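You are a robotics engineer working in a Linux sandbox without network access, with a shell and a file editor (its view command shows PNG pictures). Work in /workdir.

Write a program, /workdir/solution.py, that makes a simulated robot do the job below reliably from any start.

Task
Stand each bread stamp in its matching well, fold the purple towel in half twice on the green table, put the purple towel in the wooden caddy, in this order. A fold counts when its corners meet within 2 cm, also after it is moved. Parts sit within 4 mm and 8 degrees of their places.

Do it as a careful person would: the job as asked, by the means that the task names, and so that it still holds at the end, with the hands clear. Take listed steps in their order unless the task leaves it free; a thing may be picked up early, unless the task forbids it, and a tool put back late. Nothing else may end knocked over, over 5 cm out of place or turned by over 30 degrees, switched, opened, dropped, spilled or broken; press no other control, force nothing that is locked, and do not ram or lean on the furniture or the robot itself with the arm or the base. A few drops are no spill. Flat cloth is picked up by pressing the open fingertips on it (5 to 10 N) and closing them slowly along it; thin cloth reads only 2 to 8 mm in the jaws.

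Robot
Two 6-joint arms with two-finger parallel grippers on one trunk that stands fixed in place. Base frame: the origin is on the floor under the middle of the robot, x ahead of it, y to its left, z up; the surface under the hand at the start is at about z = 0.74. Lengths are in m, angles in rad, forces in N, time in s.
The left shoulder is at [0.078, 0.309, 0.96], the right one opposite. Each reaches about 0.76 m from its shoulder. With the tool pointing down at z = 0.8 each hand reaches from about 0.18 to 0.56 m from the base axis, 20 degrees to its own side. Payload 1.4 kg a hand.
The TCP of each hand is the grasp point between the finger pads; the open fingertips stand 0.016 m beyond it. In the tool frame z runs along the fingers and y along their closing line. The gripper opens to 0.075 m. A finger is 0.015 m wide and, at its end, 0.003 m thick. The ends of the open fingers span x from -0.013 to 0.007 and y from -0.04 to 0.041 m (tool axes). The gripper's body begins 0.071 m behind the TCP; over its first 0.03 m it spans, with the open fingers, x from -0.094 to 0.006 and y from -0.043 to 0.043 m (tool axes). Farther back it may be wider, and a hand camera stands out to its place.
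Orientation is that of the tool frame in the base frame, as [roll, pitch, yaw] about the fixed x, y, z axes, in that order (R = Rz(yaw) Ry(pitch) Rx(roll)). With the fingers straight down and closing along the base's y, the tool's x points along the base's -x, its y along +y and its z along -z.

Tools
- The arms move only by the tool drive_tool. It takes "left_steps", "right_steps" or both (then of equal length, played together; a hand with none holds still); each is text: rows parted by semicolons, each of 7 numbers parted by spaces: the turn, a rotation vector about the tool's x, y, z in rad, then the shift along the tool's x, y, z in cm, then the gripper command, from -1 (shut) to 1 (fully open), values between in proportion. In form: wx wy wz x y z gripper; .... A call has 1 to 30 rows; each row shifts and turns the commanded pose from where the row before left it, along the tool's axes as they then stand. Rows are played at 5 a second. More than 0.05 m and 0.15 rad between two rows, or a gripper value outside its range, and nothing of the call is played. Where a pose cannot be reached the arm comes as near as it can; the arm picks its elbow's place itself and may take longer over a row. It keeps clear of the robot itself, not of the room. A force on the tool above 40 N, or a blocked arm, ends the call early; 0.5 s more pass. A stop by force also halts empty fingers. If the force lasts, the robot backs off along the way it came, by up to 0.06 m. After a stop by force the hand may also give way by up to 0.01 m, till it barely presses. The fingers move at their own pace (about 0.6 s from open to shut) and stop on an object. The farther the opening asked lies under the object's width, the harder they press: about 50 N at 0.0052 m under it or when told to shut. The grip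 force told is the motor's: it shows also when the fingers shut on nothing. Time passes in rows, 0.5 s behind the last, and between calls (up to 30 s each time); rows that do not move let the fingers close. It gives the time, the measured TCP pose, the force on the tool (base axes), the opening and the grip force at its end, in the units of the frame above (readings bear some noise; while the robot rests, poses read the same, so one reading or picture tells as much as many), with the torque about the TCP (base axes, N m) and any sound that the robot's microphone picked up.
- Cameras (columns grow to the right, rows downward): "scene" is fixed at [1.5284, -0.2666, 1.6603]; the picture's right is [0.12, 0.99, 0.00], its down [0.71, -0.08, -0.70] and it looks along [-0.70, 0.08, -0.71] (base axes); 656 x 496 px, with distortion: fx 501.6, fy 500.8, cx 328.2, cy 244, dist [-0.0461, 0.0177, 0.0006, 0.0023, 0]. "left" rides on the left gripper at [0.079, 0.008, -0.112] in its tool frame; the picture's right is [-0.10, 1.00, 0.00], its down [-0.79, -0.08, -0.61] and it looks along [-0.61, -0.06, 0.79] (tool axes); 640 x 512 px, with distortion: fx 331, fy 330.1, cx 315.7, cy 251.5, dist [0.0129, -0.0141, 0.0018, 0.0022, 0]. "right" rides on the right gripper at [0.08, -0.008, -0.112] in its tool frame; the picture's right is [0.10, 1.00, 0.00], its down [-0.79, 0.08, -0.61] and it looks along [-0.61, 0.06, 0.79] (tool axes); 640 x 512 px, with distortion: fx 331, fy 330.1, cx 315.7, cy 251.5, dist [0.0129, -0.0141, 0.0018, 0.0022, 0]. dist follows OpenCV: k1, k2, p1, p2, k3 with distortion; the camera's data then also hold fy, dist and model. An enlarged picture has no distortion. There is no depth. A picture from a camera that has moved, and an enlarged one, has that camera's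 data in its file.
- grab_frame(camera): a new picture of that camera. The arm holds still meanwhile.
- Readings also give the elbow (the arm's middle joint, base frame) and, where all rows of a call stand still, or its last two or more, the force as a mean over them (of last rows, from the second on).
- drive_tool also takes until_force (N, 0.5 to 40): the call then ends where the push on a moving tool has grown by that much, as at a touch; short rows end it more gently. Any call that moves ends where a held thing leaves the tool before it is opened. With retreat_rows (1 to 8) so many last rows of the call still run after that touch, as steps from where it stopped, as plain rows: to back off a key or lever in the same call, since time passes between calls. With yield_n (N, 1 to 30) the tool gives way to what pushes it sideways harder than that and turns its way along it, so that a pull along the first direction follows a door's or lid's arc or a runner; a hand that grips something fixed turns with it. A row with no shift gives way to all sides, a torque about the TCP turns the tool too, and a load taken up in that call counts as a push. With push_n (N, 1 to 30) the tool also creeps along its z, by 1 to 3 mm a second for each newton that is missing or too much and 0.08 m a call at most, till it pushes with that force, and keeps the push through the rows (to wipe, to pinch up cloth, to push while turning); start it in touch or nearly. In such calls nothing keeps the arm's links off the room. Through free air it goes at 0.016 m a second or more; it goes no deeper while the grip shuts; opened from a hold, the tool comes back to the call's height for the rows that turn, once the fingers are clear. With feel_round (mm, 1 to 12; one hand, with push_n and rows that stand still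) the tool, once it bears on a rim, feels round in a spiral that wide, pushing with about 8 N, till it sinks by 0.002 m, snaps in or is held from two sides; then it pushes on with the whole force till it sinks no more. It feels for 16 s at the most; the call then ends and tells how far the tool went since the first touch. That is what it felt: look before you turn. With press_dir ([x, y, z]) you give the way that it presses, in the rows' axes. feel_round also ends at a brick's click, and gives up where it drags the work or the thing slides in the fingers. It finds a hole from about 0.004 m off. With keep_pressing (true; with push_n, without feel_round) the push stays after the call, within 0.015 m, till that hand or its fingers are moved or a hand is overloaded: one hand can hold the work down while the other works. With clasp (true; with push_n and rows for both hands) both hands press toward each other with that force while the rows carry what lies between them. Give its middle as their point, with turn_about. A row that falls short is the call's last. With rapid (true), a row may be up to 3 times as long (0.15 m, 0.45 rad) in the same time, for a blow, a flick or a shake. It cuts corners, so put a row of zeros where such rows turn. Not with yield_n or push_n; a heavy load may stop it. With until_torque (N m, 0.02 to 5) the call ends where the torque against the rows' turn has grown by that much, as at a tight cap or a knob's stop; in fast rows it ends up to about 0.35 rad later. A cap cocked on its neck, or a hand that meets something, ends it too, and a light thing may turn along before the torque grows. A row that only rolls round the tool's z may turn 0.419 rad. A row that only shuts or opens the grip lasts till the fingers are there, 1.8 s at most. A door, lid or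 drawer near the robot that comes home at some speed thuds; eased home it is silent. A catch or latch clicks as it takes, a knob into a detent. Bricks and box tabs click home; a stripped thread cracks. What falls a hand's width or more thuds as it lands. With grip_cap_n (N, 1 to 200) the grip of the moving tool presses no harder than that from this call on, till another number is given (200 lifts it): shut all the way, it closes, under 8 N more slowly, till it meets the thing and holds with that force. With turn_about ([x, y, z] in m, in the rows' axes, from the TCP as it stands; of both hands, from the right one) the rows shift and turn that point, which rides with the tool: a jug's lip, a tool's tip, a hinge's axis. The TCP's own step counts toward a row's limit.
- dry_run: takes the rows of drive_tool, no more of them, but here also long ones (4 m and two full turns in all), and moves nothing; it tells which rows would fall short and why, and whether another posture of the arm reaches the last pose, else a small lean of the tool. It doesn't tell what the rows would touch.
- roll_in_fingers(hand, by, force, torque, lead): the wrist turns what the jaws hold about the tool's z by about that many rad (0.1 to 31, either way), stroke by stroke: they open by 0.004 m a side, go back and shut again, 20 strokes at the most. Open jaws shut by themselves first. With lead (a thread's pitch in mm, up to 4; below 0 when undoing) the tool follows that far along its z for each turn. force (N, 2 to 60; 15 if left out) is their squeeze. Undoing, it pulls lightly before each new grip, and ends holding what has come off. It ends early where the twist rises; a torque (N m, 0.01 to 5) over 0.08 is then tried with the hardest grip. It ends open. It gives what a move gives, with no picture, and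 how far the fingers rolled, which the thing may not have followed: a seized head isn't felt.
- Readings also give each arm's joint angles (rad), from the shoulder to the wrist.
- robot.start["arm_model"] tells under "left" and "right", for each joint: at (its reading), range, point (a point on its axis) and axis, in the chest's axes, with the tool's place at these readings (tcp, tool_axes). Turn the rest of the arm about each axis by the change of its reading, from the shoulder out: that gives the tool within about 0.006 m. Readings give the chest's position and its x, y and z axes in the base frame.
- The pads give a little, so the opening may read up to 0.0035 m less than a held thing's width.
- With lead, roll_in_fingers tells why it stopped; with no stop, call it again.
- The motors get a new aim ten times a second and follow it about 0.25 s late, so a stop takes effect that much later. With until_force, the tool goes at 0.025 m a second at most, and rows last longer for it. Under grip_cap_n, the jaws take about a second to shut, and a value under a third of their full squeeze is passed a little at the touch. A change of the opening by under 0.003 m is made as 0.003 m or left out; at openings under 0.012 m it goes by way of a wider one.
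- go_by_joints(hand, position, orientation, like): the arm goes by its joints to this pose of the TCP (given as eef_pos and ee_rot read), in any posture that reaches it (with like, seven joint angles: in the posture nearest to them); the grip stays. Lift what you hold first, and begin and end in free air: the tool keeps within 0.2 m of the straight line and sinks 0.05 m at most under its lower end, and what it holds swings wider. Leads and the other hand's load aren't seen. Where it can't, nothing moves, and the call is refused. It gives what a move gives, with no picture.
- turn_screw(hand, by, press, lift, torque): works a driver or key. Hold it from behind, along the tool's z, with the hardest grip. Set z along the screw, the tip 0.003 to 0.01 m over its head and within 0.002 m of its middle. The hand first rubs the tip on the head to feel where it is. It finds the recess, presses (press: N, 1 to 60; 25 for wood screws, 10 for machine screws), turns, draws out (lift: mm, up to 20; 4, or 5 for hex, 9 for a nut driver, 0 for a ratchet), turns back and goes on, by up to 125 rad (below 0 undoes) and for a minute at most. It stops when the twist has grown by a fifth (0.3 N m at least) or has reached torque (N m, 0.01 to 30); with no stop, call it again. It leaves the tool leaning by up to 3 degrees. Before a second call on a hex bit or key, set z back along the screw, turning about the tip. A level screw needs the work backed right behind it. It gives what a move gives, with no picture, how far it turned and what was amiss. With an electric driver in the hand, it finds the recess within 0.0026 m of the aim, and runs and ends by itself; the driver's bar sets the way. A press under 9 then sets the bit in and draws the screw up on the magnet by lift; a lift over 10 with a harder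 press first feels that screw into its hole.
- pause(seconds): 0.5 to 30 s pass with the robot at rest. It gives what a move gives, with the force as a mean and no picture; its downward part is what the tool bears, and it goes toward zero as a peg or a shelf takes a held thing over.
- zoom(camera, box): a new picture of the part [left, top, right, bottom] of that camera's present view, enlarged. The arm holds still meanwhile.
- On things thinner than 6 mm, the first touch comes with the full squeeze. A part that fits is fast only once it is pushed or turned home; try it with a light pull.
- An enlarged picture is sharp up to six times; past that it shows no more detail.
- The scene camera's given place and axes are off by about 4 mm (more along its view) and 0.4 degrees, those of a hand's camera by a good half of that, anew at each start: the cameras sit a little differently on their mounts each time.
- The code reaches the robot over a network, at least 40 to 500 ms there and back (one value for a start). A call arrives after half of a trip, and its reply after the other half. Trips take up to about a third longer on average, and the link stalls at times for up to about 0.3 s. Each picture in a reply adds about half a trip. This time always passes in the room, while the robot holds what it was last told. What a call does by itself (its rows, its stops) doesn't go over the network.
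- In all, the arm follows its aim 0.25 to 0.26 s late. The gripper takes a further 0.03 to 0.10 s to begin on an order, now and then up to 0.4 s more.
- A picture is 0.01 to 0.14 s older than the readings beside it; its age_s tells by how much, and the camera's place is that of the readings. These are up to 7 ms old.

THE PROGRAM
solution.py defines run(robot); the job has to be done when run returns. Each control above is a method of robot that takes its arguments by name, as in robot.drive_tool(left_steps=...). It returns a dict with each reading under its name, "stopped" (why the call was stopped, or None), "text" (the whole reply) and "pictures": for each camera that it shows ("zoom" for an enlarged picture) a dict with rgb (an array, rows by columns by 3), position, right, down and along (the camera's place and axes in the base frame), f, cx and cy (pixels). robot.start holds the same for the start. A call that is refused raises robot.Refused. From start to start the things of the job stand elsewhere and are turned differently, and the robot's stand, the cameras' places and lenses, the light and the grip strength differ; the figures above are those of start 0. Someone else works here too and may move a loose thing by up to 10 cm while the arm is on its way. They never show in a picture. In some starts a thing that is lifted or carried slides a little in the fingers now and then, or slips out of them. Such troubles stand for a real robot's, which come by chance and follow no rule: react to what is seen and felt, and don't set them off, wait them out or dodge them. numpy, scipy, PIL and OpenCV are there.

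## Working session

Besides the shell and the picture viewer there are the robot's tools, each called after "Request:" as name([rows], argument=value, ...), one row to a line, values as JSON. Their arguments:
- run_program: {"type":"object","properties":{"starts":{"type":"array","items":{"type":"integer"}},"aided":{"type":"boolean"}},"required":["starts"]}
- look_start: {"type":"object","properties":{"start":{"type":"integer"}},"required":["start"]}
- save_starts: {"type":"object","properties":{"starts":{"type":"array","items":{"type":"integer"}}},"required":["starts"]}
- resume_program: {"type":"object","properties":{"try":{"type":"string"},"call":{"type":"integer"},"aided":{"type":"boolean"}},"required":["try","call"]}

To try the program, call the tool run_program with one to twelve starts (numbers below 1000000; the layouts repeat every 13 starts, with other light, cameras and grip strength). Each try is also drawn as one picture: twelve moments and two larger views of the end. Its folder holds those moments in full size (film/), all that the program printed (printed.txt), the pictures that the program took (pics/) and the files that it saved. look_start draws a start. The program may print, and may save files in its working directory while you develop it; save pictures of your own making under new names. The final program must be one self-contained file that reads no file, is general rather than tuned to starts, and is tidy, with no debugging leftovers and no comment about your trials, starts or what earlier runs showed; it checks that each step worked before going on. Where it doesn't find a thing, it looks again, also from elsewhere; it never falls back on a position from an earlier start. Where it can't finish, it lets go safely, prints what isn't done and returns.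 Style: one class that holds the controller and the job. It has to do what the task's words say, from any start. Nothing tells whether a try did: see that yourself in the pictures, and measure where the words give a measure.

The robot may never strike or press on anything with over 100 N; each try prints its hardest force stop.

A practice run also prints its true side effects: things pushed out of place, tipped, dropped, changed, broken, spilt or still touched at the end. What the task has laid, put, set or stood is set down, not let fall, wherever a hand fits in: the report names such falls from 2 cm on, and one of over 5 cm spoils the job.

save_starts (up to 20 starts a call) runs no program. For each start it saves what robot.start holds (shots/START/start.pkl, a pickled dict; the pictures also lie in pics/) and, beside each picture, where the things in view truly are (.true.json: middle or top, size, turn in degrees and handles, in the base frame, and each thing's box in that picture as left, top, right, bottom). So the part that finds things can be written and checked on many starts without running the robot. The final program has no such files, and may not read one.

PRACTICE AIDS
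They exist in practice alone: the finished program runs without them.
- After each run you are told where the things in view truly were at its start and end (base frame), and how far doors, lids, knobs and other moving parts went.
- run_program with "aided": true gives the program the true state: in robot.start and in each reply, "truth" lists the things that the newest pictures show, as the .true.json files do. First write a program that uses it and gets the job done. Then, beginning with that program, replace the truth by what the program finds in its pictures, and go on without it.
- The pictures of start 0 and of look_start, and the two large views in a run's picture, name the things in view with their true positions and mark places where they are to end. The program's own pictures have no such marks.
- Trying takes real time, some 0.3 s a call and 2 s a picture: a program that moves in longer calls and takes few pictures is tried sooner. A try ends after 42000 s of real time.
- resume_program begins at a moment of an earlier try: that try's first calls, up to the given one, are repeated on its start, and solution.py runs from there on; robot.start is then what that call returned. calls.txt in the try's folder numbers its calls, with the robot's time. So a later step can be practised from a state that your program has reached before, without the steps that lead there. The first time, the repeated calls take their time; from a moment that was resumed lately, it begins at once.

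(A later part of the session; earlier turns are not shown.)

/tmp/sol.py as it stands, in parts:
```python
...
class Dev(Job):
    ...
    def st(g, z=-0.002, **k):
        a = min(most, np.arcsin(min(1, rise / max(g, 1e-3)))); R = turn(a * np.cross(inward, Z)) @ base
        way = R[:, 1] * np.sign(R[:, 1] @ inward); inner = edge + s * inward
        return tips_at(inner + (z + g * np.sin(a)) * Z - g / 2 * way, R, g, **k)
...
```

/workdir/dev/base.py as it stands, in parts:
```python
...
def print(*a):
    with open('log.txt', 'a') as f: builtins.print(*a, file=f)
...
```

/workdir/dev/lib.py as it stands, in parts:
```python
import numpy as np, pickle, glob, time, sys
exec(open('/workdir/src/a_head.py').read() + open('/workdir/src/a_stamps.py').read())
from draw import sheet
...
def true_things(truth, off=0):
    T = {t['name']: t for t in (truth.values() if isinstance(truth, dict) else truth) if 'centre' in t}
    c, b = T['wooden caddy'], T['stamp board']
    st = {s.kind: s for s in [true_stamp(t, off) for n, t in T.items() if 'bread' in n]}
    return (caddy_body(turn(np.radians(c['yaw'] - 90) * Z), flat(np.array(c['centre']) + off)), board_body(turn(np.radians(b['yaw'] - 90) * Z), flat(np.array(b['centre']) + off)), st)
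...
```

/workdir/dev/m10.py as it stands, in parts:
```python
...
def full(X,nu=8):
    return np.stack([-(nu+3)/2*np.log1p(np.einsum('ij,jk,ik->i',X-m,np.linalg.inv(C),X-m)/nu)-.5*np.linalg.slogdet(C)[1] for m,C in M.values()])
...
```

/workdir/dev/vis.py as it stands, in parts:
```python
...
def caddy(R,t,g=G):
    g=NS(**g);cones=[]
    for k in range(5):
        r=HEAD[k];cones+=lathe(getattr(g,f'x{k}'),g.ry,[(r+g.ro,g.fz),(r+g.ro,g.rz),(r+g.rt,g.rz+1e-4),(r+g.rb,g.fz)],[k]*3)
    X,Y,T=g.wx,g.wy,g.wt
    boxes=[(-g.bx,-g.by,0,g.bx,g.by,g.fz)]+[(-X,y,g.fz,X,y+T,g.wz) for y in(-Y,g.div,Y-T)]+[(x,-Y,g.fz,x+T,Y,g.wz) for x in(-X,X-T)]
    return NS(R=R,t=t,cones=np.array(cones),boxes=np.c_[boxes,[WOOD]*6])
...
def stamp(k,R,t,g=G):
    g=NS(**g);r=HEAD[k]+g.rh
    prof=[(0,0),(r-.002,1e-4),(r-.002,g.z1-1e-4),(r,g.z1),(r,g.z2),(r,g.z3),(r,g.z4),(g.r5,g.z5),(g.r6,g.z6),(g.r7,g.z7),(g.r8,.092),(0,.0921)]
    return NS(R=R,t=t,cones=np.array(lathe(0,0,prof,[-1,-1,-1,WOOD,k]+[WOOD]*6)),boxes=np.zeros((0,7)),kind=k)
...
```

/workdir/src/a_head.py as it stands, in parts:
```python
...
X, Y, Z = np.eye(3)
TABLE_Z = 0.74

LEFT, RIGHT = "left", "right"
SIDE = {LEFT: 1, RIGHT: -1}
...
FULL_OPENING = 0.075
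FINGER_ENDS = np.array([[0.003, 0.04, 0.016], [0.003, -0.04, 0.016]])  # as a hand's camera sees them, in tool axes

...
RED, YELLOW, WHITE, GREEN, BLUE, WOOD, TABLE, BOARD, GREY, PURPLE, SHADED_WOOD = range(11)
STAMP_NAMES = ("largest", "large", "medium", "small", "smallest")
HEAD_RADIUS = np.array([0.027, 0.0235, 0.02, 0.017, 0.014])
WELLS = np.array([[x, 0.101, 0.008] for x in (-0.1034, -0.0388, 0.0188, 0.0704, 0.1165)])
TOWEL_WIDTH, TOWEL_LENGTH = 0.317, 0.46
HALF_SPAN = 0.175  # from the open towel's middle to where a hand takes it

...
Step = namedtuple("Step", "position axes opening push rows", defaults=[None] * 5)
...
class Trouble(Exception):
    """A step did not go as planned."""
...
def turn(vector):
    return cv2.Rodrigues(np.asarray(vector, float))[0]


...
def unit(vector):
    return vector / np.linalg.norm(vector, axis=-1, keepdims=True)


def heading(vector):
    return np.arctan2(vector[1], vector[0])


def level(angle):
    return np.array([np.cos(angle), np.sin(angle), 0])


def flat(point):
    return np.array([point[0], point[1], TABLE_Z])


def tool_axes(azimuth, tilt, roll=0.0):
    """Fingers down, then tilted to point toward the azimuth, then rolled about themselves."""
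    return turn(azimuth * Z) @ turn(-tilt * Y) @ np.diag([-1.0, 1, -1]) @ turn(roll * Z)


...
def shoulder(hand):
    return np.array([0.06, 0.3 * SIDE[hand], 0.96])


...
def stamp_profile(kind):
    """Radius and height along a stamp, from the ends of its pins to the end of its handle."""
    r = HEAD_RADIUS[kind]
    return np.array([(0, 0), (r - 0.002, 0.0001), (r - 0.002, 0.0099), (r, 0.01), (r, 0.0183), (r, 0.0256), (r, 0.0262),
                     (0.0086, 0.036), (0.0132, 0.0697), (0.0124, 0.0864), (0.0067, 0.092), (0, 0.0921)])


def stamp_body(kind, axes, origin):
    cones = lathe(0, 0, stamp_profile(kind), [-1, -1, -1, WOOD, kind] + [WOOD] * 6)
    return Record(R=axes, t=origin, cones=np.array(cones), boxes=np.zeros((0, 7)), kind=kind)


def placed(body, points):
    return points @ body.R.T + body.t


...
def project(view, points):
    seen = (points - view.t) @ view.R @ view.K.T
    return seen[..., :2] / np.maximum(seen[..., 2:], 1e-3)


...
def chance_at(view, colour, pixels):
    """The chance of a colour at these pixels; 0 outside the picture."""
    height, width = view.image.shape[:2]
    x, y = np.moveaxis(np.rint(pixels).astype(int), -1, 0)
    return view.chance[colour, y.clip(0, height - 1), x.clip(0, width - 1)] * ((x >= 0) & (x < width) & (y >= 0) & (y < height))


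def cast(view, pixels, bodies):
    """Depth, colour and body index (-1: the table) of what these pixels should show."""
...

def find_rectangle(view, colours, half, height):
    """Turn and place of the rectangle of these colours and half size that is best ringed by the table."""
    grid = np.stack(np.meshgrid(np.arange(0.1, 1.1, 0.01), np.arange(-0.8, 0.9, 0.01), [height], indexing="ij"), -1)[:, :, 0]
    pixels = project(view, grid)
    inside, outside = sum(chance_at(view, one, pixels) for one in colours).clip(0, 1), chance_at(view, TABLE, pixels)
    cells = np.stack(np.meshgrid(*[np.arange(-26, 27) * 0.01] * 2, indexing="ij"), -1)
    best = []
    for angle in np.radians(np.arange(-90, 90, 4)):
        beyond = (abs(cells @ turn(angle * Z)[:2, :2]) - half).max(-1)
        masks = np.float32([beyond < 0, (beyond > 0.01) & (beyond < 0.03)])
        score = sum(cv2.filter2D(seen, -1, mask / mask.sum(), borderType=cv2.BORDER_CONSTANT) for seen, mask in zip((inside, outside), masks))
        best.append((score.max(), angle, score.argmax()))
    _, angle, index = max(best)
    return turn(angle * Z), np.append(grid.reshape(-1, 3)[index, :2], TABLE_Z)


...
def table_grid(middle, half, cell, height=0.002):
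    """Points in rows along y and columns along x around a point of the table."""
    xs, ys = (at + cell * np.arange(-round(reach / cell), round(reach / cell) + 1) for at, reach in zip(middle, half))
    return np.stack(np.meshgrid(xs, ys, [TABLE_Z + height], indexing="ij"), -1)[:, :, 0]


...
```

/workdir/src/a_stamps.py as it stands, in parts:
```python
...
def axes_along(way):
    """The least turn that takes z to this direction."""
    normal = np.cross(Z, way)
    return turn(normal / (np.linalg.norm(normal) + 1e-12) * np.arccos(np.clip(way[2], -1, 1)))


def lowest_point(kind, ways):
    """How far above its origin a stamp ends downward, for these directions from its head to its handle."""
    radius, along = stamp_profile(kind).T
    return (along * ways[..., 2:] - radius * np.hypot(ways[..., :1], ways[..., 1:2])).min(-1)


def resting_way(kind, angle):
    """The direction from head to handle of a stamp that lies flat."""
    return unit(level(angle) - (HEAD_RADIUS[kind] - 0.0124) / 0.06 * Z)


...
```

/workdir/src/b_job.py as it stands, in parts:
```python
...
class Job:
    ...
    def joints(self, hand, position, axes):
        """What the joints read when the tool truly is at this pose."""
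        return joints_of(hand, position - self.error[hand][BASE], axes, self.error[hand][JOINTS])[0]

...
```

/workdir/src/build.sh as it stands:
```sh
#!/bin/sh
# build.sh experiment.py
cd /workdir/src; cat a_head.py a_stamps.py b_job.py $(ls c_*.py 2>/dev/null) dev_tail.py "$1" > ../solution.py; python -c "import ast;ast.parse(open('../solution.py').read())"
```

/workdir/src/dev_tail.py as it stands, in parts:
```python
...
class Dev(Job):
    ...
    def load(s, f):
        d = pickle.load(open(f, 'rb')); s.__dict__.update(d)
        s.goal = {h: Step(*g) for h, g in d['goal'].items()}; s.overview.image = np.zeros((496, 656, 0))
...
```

```bash
cd /workdir/src; python - <<'E'
s=open('a_head.py').read()
old=s[s.index('def find_rectangle('):s.index('    cells = np.stack')]
new='''def find_rectangle(view, colours, half, height, others=()):
    """Turn and place of the rectangle of these colours and half size that is best ringed by the table."""
    grid = np.stack(np.meshgrid(np.arange(0.1, 1.1, 0.01), np.arange(-0.8, 0.9, 0.01), [height], indexing="ij"), -1)[:, :, 0]
    pixels = project(view, grid)
    hidden = cast(view, pixels.reshape(-1, 2), others)[2].reshape(grid.shape[:2]) >= 0
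    inside = sum(chance_at(view, one, pixels) for one in colours).clip(0, 1) * ~hidden
    outside = np.maximum(chance_at(view, TABLE, pixels), hidden)
'''
s=s.replace(old,new)
s=s.replace('TABLE_Z = 0.74\n','TABLE_Z, TABLE_LENGTH = 0.74, 1.2\n')
open('a_head.py','w').write(s)
E
cat > a_clear.py <<'E'


# ---------------------------------------------------------------- keeping clear

def hand_points(opening):
    """Points on the fingers, the gripper's body and the camera, in the tool's frame."""
    points = []
    for z, back, thickness in FINGER_SECTIONS:
        for x, y in product(np.linspace(back, 0.008, int((0.008 - back) / 0.013) + 2), opening / 2 + np.array([0, thickness])):
            points += [(x, y, z), (x, -y, z)]
    points += product(np.linspace(-0.094, 0.006, 8), np.linspace(-0.043, 0.043, 6), [-0.071])
    points += product((-0.094, 0.006), np.linspace(-0.043, 0.043, 6), [-0.087])
    points += product(np.linspace(-0.015, 0.07, 8), (-0.008, 0.008), [-0.117])
    points += [(x, y, z) for x, z in ((0.073, -0.12), (0.092, -0.107), (0.103, -0.124)) for y in (-0.02, -0.007, 0.007, 0.02)]
    return np.array(points)


def stamp_points(stamp):
    """Points on a stamp's surface."""
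    rings = [[radius * level(angle) + along * Z for angle in np.arange(12) * np.pi / 6] for radius, along in stamp_profile(stamp.kind)]
    return placed(stamp, np.vstack([rings[i] for i in (1, 3, 6, 8, 10)]))


def gaps(points, bodies):
    """Roughly how far points stay from the table and from these bodies, up to 2 cm."""
    gap = np.minimum(points[..., 2] - TABLE_Z, 0.02)
    for body in bodies:
        near = points[..., 2] < body.t[2] + (0.05 if len(body.boxes) else 0.115)
        local = (points[near] - body.t) @ body.R
        if len(body.boxes):
            found = np.maximum(body.boxes[:, :3] - local[:, None], local[:, None] - body.boxes[:, 3:6]).max(2).min(1)
        else:
            radius, along = stamp_profile(body.kind)[1:-1].T
            found = np.maximum(np.hypot(*local.T[:2]) - np.interp(local[:, 2], along, radius), abs(local[:, 2] - 0.046) - 0.046)
        gap[near] = np.minimum(gap[near], found)
    return gap


def hand_gaps(positions, axes, opening, bodies):
    """How far the hand stays from everything at each pose; its fingertips may come down to what a thing lies on."""
    points = hand_points(opening)
    return gaps(positions[:, None] + points @ axes.transpose(0, 2, 1) + 0.01 * (points[:, 2:] > -0.015) * Z, bodies).min(1)


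def backing(axes):
    """The way along which the open fingers leave a stamp, and come to it."""
    return unit(Z - axes[..., 2])
E
python - <<'E'
s=open('/workdir/src/a_head.py').read()
s=s.replace('''FINGER_ENDS =''','''FINGER_SECTIONS = ((0.016, -0.007, 0.003), (0.008, -0.012, 0.005), (0, -0.018, 0.007), (-0.01, -0.027, 0.01), (-0.02, -0.036, 0.013),
                   (-0.03, -0.047, 0.017), (-0.04, -0.06, 0.022), (-0.052, -0.094, 0.026), (-0.068, -0.094, 0.027))  # z, least x, thickness
FINGER_ENDS =''')
open('/workdir/src/a_head.py','w').write(s)
E
cat > c_a_stamps.py <<'E'

    # ---- planning the moves of the stamps

    def bodies(self, without=None):
        return [self.caddy, self.board] + [stamp for kind, stamp in self.stamps.items() if kind != without]

    def well(self, kind):
        return placed(self.caddy, WELLS[kind])

    def in_well(self, stamp):
        miss = stamp.t - self.well(stamp.kind)
        return np.hypot(*miss[:2]) < 0.006 and abs(miss[2]) < 0.007 and stamp.R[2, 2] > 0.985

    def pose_costs(self, positions, axes, opening, bodies):
        """How tight, in reach and in space, these poses of the left hand are, along with the ways to and from them."""
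        shifts = 0 * Z, 0.03 * Z, 0.03 * backing(axes), HOVER * backing(axes)
        room, gap = np.min([self.room(LEFT, positions + shift, axes) for shift in shifts], 0), np.full(len(axes), 0.02)
        for shift in shifts:
            open_ = (room > 0.03) & (gap > 0.003)
            gap[open_] = np.minimum(gap[open_], hand_gaps((positions + shift)[open_], axes[open_], opening, bodies))
        return np.where((room > 0.03) & (gap > 0.003), 4 * (0.25 - room).clip(0) + 150 * (0.011 - gap).clip(0), np.inf)

    def grasps(self, stamp):
        """The ways to take a stamp, cheapest first: of each sort, tilt and side the best. A firm one suits to stand it up."""
        way, radius = stamp.R[:, 2], HEAD_RADIUS[stamp.kind]
        angles = np.array(list(product(np.radians(np.arange(-35, 59, 3)), np.arange(36) * np.pi / 18)))
        axes = np.array([tool_axes(heading(way) + azimuth, tilt) for tilt, azimuth in angles])
        sorts = [(0, 0.066, 0, 0.048, True)]  # cost, place along the stamp, height over its axis, opening, firm
        if way[2] > 0.7:
            axes = axes_along(way) @ axes
        else:
            sorts += [(0.3, 0.052, 0, 0.048, True), (0.3, 0.066, 0, 0.07, False), (1, 0.018, 0, 0.075, False), (3, 0.016, 0.4 * radius, 0.075, False)]
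        skew, floor, found = abs(np.arcsin(axes[:, :, 1] @ way)), stamp.t[2] + lowest_point(stamp.kind, way), []
        for cost, along, height, opening, firm in sorts:
            positions = placed(stamp, along * Z) + height * Z - axes @ ([0.006, 0, 0.013] if height else [-0.003, 0, 0])
            positions[:, 2] = np.maximum(positions[:, 2], floor + 0.002 - 0.016 * axes[:, 2, 2] + 0.008 * abs(axes[:, 2, 0]))
            some = np.flatnonzero(skew < (0.01 if firm else 0.9 if along > 0.03 else 0.4))
            costs = cost + 2 * skew[some] + 0.3 * abs(angles[some, 0] - 0.35) + self.pose_costs(positions[some], axes[some], opening, self.bodies())
            groups = angles[some, 0] + 10 * (way[2] <= 0.7) * (np.cos(angles[some, 1]) > 0)
            for group in set(groups[costs < np.inf]):
                best = np.where(groups == group, costs, np.inf).argmin()
                found.append(Record(cost=costs[best], step=Step(positions[some[best]], axes[some[best]], opening), firm=firm, along=along))
        return sorted(found, key=lambda grasp: grasp.cost)

    def placings(self, stamp, step, goals, upright):
        """The cheapest ways to set a stamp, held as by this step, on one of the goals: standing, or else lying."""
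        way = stamp.R[:, 2]
        wanted = Z if upright else resting_way(stamp.kind, heading(way))
        spins = np.array([turn(angle * Z) for angle in np.arange(-18, 18) * np.pi / 18] * len(goals))
        turns, goals = spins @ axes_along(wanted) @ axes_along(way).T, np.repeat(goals, 36, 0)
        origins = goals - 0.046 * turns @ way * [1, 1, 0] - lowest_point(stamp.kind, wanted) * Z
        positions, axes = origins + turns @ (step.position - stamp.t), turns @ step.axes
        costs = self.pose_costs(positions, axes, step.opening, self.bodies(stamp.kind))
        costs += 0.15 * abs(self.joints(LEFT, positions, axes) - self.joints(LEFT, *step[:2])).max(1)
        if not upright:  # lying across the way from the shoulder, and not far from it, a stamp is easily stood up
            out = goals - flat(shoulder(LEFT))
            costs += 10 * abs(np.linalg.norm(out, axis=1) - 0.42) + abs((unit(out) * (turns @ way)).sum(1))
        return [Record(cost=costs[i], step=Step(positions[i], axes[i], 0.0), goal=goals[i], stamp=stamp_body(stamp.kind, turns[i] @ stamp.R, origins[i]))
                for i in np.argsort(costs)[:6] if costs[i] < np.inf]

    def free_spots(self, kind):
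        """Places on the table, left of the caddy, with room for a stamp and the hand."""
        spots = table_grid(self.table_corner + [0.22, TABLE_LENGTH - 0.25, 0], (0.15, 0.18), 0.03, 0).reshape(-1, 3)
        rings = spots[:, None] + np.array([reach * level(angle) + height * Z for reach in (0, 0.025, 0.05) for angle in range(6) for height in (0.008, 0.02)])
        spots = spots[gaps(rings, self.bodies(kind)).min(1) > 0.006]
        return spots[np.argsort(abs(np.linalg.norm(spots - flat(shoulder(LEFT)), axis=1) - 0.42))[:12]]

    def standing_move(self, stamp, goals):
        """The cheapest move that stands a stamp on one of the goals, or None."""
        best = None
        for grasp in self.grasps(stamp):
            if grasp.firm and (best is None or grasp.cost < best.cost):
                for placing in self.placings(stamp, grasp.step, goals, True)[:1]:
                    if best is None or grasp.cost + placing.cost < best.cost:
                        best = Record(cost=grasp.cost + placing.cost, stamp=stamp, grasp=grasp, goals=placing.goal[None], upright=True)
        return best

    def fetching_move(self, stamp, spots):
        """The move that lays a stamp where it can best be stood up, or None."""
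        choices = [(grasp.cost + placing.cost, grasp, placing) for grasp in self.grasps(stamp)[:8]
                   for placing in self.placings(stamp, grasp.step, spots, False)[:1]]
        for cost, grasp, placing in sorted(choices, key=lambda choice: choice[0]):
            return Record(cost=cost, stamp=stamp, grasp=grasp, goals=spots, upright=False)
        return None

    def move_for(self, stamp, stage):
        """A stamp's move into its well (stage 0), to stand on the table (1) or to lie within easy reach (2)."""
        goals = self.free_spots(stamp.kind) if stage else self.well(stamp.kind)[None]
        move = len(goals) and (self.fetching_move if stage == 2 else self.standing_move)(stamp, goals)
        if move:
            move.stage = stage
            move.cost += 2 * stage - 0.15 * stamp.kind
        return move

    def next_move(self, stamps):
        """The best move among these stamps; the far wells come first, as nearer stamps would hide them."""
        moves = []
        for stage in range(3):
            if min([move.cost for move in moves], default=np.inf) > 2 * stage:
                moves += filter(None, [self.move_for(stamp, stage) for stamp in stamps if stage < 2 or stamp.R[2, 2] <= 0.7])
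        if not moves:
            raise Trouble("there is no way to take the " + " or the ".join(STAMP_NAMES[stamp.kind] for stamp in stamps) + " stamp")
        return min(moves, key=lambda move: move.cost)
E
sed -i 's/^HALF_SPAN = /HOVER = 0.06  # how far from a stamp the open hand stops to look at it\nHALF_SPAN = /' a_head.py
sed -i 's/a_head.py a_stamps.py b_job.py/a_head.py a_stamps.py a_clear.py b_job.py/' build.sh
cd ../dev; sed -i "s#^exec(.*#exec(''.join(open(f).read() for f in sorted(glob.glob('/workdir/src/a_*.py'), key=lambda f: 'head' not in f) + ['/workdir/src/b_job.py'] + sorted(glob.glob('/workdir/src/c_*.py'))))#" lib.py
cat > s4.py <<'E'
from lib import *
import json
HEAD={0:{2:100},1:{3:252},2:{1:94},5:{3:3},6:{3:-25,2:86},7:{3:87},9:{4:None},10:{4:7,2:107},11:{3:94},12:{3:78,2:81}}
def world(L):
    T=json.load(open(f'../shots/{L}/pics/000_scene.true.json'))['things']; caddy,board,st=true_things(T)
    for k,a in HEAD.get(L,{}).items():
        if a is not None:
            c=placed(st[k],0.046*Z); w=resting_way(k,np.radians(a)); st[k]=stamp_body(k,axes_along(w),c-0.046*w)
    if L in (6,10):
        c=placed(st[0],0.046*Z); w=turn(-np.radians(17 if L==6 else 22)*X)@Z; st[0]=stamp_body(0,axes_along(w),c-0.046*w)
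    j=Job.__new__(Job); j.error={h:np.zeros(15) for h in SIDE}; j.caddy,j.board,j.stamps=caddy,board,st
    j.table_corner=flat(caddy.t+[-0.2,-0.725,0]); return j
def desc(A): 
    az=heading(A[:,1])-np.pi/2; return 'az %4d tilt %3d'%((np.degrees(az)+180)%360-180,np.degrees(np.arctan2(A[:,2]@level(az),-A[2,2])))
def play(j,verbose=True):
    n=0
    for n in range(14):
        todo=[s for s in j.stamps.values() if not j.in_well(s)]
        if not todo: return n
        t0=time.time()
        try: m=j.next_move(todo)
        except Trouble as e: print('  FAIL',e,[(s.t.round(3),s.R[:,2].round(2)) for s in todo]); return -1
        p=j.placings(m.stamp,m.grasp.step,m.goals,m.upright)[0]
        if verbose: print('  kind',m.stamp.kind,'stage',m.stage,'cost %.2f grasp %.2f'%(m.cost,m.grasp.cost),m.grasp.along,desc(m.grasp.step.axes),'-> %.2f'%p.cost,desc(p.step.axes),p.goal[:2].round(2),'%.1fs'%(time.time()-t0))
        j.stamps[m.stamp.kind]=p.stamp
    return -2
if __name__=='__main__':
  for L in map(int,sys.argv[1:]) if sys.argv[1:] else range(13):
    print('L',L); play(world(L))
E
python s4.py
```

```text
L 0
  kind 4 stage 0 cost -0.47 grasp 0.01 0.066 az    0 tilt  22 -> 0.12 az  -10 tilt  22 [0.59 0.2 ] 0.9s
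  kind 3 stage 0 cost -0.29 grasp 0.07 0.066 az    0 tilt  34 -> 0.08 az   20 tilt  34 [0.55 0.2 ] 0.7s
  kind 1 stage 0 cost -0.11 grasp 0.01 0.066 az    0 tilt  19 -> 0.04 az  -20 tilt  18 [0.44 0.2 ] 0.7s
  kind 0 stage 0 cost 0.14 grasp 0.01 0.066 az    0 tilt  19 -> 0.13 az  -70 tilt  19 [0.37 0.2 ] 0.6s
  kind 2 stage 0 cost 0.71 grasp 0.26 0.066 az  100 tilt -29 -> 0.74 az  -80 tilt  68 [0.5 0.2] 0.5s
L 1
  kind 4 stage 0 cost -0.50 grasp 0.01 0.066 az   20 tilt  22 -> 0.09 az    0 tilt  22 [0.59 0.29] 0.5s
  kind 2 stage 0 cost -0.21 grasp 0.01 0.066 az    0 tilt  19 -> 0.08 az    0 tilt  19 [0.49 0.29] 0.4s
  kind 1 stage 0 cost -0.10 grasp 0.01 0.066 az    0 tilt  19 -> 0.05 az  -30 tilt  19 [0.43 0.29] 0.3s
  kind 0 stage 0 cost 0.16 grasp 0.01 0.066 az    0 tilt  22 -> 0.15 az  -59 tilt  22 [0.37 0.29] 0.2s
  kind 3 stage 0 cost 2.72 grasp 1.14 0.066 az   72 tilt  49 -> 2.02 az  -98 tilt -45 [0.54 0.29] 0.2s
L 2
  kind 4 stage 0 cost -0.50 grasp 0.01 0.066 az    0 tilt  22 -> 0.09 az    0 tilt  22 [0.59 0.29] 0.7s
  kind 3 stage 0 cost -0.30 grasp 0.06 0.066 az    0 tilt  31 -> 0.09 az  -30 tilt  31 [0.54 0.29] 0.6s
  kind 2 stage 0 cost -0.20 grasp 0.01 0.066 az    0 tilt  19 -> 0.09 az    0 tilt  19 [0.49 0.29] 0.6s
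  kind 0 stage 0 cost 0.15 grasp 0.01 0.066 az    0 tilt  22 -> 0.14 az  -59 tilt  22 [0.37 0.29] 0.4s
  kind 1 stage 2 cost 4.00 grasp 0.01 0.066 az   94 tilt  19 -> 0.15 az  124 tilt  18 [0.4  0.54] 1.5s
  kind 1 stage 0 cost 0.74 grasp 0.64 0.066 az  -56 tilt  40 -> 0.25 az -106 tilt -60 [0.43 0.29] 0.5s
L 3
  kind 4 stage 0 cost -0.46 grasp 0.06 0.066 az    0 tilt  31 -> 0.08 az    0 tilt  31 [0.64 0.34] 0.4s
  kind 3 stage 0 cost -0.23 grasp 0.12 0.066 az   10 tilt  43 -> 0.10 az   30 tilt  43 [0.59 0.34] 0.4s
  kind 2 stage 0 cost -0.21 grasp 0.01 0.066 az    0 tilt  19 -> 0.08 az    0 tilt  19 [0.54 0.34] 0.3s
  kind 1 stage 0 cost -0.11 grasp 0.01 0.066 az    0 tilt  19 -> 0.04 az  -20 tilt  18 [0.48 0.34] 0.2s
  kind 0 stage 0 cost 0.19 grasp 0.04 0.066 az    0 tilt  28 -> 0.15 az  -59 tilt  28 [0.42 0.34] 0.1s
L 4
  kind 4 stage 0 cost -0.50 grasp 0.01 0.066 az    0 tilt  22 -> 0.09 az    0 tilt  22 [0.59 0.29] 0.5s
  kind 3 stage 0 cost -0.32 grasp 0.04 0.066 az    0 tilt  28 -> 0.09 az  -30 tilt  28 [0.54 0.29] 0.4s
  kind 2 stage 0 cost -0.21 grasp 0.01 0.066 az    0 tilt  19 -> 0.09 az    0 tilt  19 [0.49 0.29] 0.4s
  kind 1 stage 0 cost -0.10 grasp 0.01 0.066 az    0 tilt  19 -> 0.04 az  -30 tilt  19 [0.43 0.29] 0.2s
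  kind 0 stage 0 cost 0.14 grasp 0.01 0.066 az    0 tilt  22 -> 0.13 az  -59 tilt  22 [0.37 0.29] 0.1s
L 5
  kind 4 stage 0 cost -0.46 grasp 0.06 0.066 az    0 tilt  31 -> 0.09 az    0 tilt  31 [0.64 0.34] 0.4s
  kind 2 stage 0 cost -0.19 grasp 0.01 0.066 az    0 tilt  22 -> 0.10 az    0 tilt  22 [0.54 0.34] 0.4s
  kind 1 stage 0 cost -0.11 grasp 0.01 0.066 az    0 tilt  19 -> 0.03 az  -20 tilt  18 [0.48 0.34] 0.2s
  kind 0 stage 0 cost 0.19 grasp 0.04 0.066 az    0 tilt  28 -> 0.15 az  -59 tilt  28 [0.42 0.34] 0.1s
  kind 3 stage 2 cost 8.40 grasp 4.35 0.016 az   13 tilt  55 -> 0.50 az  -27 tilt  54 [0.39 0.55] 0.2s
  kind 3 stage 1 cost 2.14 grasp 0.37 0.066 az  -37 tilt -26 -> 0.22 az  -17 tilt  68 [0.45 0.58] 1.4s
  kind 3 stage 0 cost -0.35 grasp 0.01 0.066 az  -16 tilt  21 -> 0.09 az  -26 tilt  21 [0.59 0.34] 0.1s
L 6
  kind 4 stage 0 cost -0.49 grasp 0.01 0.066 az    0 tilt  22 -> 0.10 az  -10 tilt  22 [0.59 0.24] 0.8s
  kind 1 stage 0 cost -0.10 grasp 0.01 0.066 az    0 tilt  19 -> 0.04 az  -30 tilt  19 [0.43 0.24] 0.6s
  kind 0 stage 0 cost 0.42 grasp 0.25 0.066 az   70 tilt  21 -> 0.17 az   70 tilt  37 [0.37 0.24] 0.5s
  kind 2 stage 0 cost 1.36 grasp 0.61 0.066 az   86 tilt -29 -> 1.05 az  -73 tilt  68 [0.49 0.24] 0.4s
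  kind 3 stage 2 cost 5.27 grasp 1.24 0.018 az  -25 tilt  46 -> 0.49 az  -45 tilt  45 [0.4  0.54] 0.6s
  kind 3 stage 0 cost 1.83 grasp 0.38 0.066 az  -45 tilt -31 -> 1.89 az  -84 tilt  62 [0.54 0.24] 0.6s
L 7
  kind 4 stage 0 cost -0.50 grasp 0.01 0.066 az    0 tilt  22 -> 0.09 az    0 tilt  22 [0.59 0.3 ] 0.5s
  kind 2 stage 0 cost -0.21 grasp 0.01 0.066 az    0 tilt  19 -> 0.08 az    0 tilt  19 [0.49 0.3 ] 0.4s
  kind 1 stage 0 cost -0.11 grasp 0.01 0.066 az    0 tilt  19 -> 0.04 az  -30 tilt  19 [0.43 0.3 ] 0.3s
  kind 0 stage 0 cost 0.15 grasp 0.01 0.066 az    0 tilt  22 -> 0.14 az  -59 tilt  22 [0.37 0.3 ] 0.2s
  kind 3 stage 2 cost 6.82 grasp 3.01 0.066 az   57 tilt  49 -> 0.27 az  107 tilt  48 [0.34 0.6 ] 0.3s
  kind 3 stage 0 cost 1.46 grasp 0.12 0.066 az  -42 tilt  31 -> 1.80 az -103 tilt -63 [0.54 0.3 ] 0.6s
L 8
  kind 4 stage 0 cost -0.52 grasp 0.01 0.066 az    0 tilt  22 -> 0.07 az    0 tilt  22 [0.59 0.29] 0.5s
  kind 3 stage 0 cost -0.27 grasp 0.07 0.066 az    0 tilt  34 -> 0.11 az   30 tilt  34 [0.54 0.29] 0.4s
  kind 2 stage 0 cost -0.22 grasp 0.01 0.066 az    0 tilt  19 -> 0.08 az  -20 tilt  18 [0.49 0.29] 0.3s
  kind 1 stage 0 cost -0.09 grasp 0.01 0.066 az    0 tilt  19 -> 0.05 az  -30 tilt  19 [0.43 0.29] 0.2s
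  kind 0 stage 0 cost 0.17 grasp 0.01 0.066 az    0 tilt  22 -> 0.16 az  -70 tilt  21 [0.37 0.29] 0.1s
L 9
  kind 3 stage 0 cost -0.27 grasp 0.09 0.066 az    0 tilt  37 -> 0.09 az   20 tilt  37 [0.59 0.29] 0.8s
  kind 2 stage 0 cost -0.20 grasp 0.01 0.066 az    0 tilt  19 -> 0.10 az    0 tilt  19 [0.54 0.29] 0.7s
  kind 1 stage 0 cost -0.12 grasp 0.01 0.066 az    0 tilt  19 -> 0.03 az  -20 tilt  18 [0.48 0.29] 0.5s
  kind 0 stage 0 cost 0.14 grasp 0.01 0.066 az    0 tilt  22 -> 0.13 az  -59 tilt  22 [0.42 0.29] 0.5s
  kind 4 stage 1 cost 1.68 grasp 0.06 0.066 az   91 tilt  31 -> 0.22 az  131 tilt -59 [0.39 0.5 ] 1.0s
  kind 4 stage 0 cost -0.33 grasp 0.06 0.066 az  -48 tilt  31 -> 0.21 az   -8 tilt  31 [0.64 0.29] 0.2s
L 10
  kind 3 stage 0 cost -0.24 grasp 0.12 0.066 az    0 tilt  43 -> 0.09 az   30 tilt  43 [0.59 0.29] 0.7s
  kind 1 stage 0 cost -0.11 grasp 0.01 0.066 az    0 tilt  19 -> 0.04 az  -20 tilt  18 [0.48 0.29] 0.7s
  kind 0 stage 0 cost 0.50 grasp 0.34 0.066 az   80 tilt  36 -> 0.16 az   70 tilt  57 [0.42 0.29] 0.7s
  kind 2 stage 0 cost 1.35 grasp 0.48 0.066 az  107 tilt -29 -> 1.17 az  -72 tilt  68 [0.54 0.29] 0.6s
  kind 4 stage 2 cost 5.73 grasp 1.76 0.018 az    7 tilt  49 -> 0.57 az  -33 tilt  48 [0.39 0.57] 0.6s
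  kind 4 stage 1 cost 2.06 grasp 0.45 0.066 az  -33 tilt -22 -> 0.21 az  -23 tilt  68 [0.45 0.54] 1.3s
  kind 4 stage 0 cost -0.43 grasp 0.06 0.066 az  -22 tilt  30 -> 0.12 az  -12 tilt  31 [0.64 0.29] 0.2s
L 11
  kind 4 stage 0 cost -0.44 grasp 0.06 0.066 az    0 tilt  31 -> 0.10 az    0 tilt  31 [0.64 0.29] 0.5s
  kind 2 stage 0 cost -0.19 grasp 0.01 0.066 az    0 tilt  19 -> 0.11 az    0 tilt  19 [0.54 0.29] 0.4s
  kind 1 stage 0 cost -0.11 grasp 0.01 0.066 az    0 tilt  19 -> 0.04 az  -20 tilt  18 [0.48 0.29] 0.3s
  kind 0 stage 0 cost 0.16 grasp 0.01 0.066 az    0 tilt  22 -> 0.15 az  -59 tilt  22 [0.42 0.29] 0.1s
  kind 3 stage 2 cost 7.24 grasp 3.24 0.066 az   64 tilt  49 -> 0.46 az  104 tilt  48 [0.39 0.6 ] 0.3s
  kind 3 stage 1 cost 1.87 grasp 0.07 0.066 az  -46 tilt  34 -> 0.24 az  -66 tilt -60 [0.42 0.6 ] 1.3s
  kind 3 stage 0 cost -0.31 grasp 0.01 0.066 az  114 tilt  18 -> 0.13 az   24 tilt  18 [0.59 0.29] 0.1s
L 12
  kind 4 stage 0 cost -0.50 grasp 0.01 0.066 az    0 tilt  22 -> 0.09 az  -10 tilt  22 [0.59 0.24] 0.7s
  kind 1 stage 0 cost -0.09 grasp 0.01 0.066 az    0 tilt  19 -> 0.05 az  -40 tilt  19 [0.43 0.24] 0.7s
  kind 0 stage 0 cost 0.16 grasp 0.01 0.066 az    0 tilt  22 -> 0.15 az  -70 tilt  21 [0.37 0.24] 0.5s
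  kind 2 stage 0 cost 1.42 grasp 0.95 0.066 az   81 tilt -29 -> 0.77 az  -79 tilt  68 [0.49 0.24] 0.5s
  kind 3 stage 2 cost 5.21 grasp 1.46 0.066 az   58 tilt  46 -> 0.20 az  108 tilt  45 [0.4  0.54] 0.7s
  kind 3 stage 0 cost 1.13 grasp 0.07 0.066 az  -52 tilt  34 -> 1.51 az   97 tilt -60 [0.54 0.24] 0.6s
```

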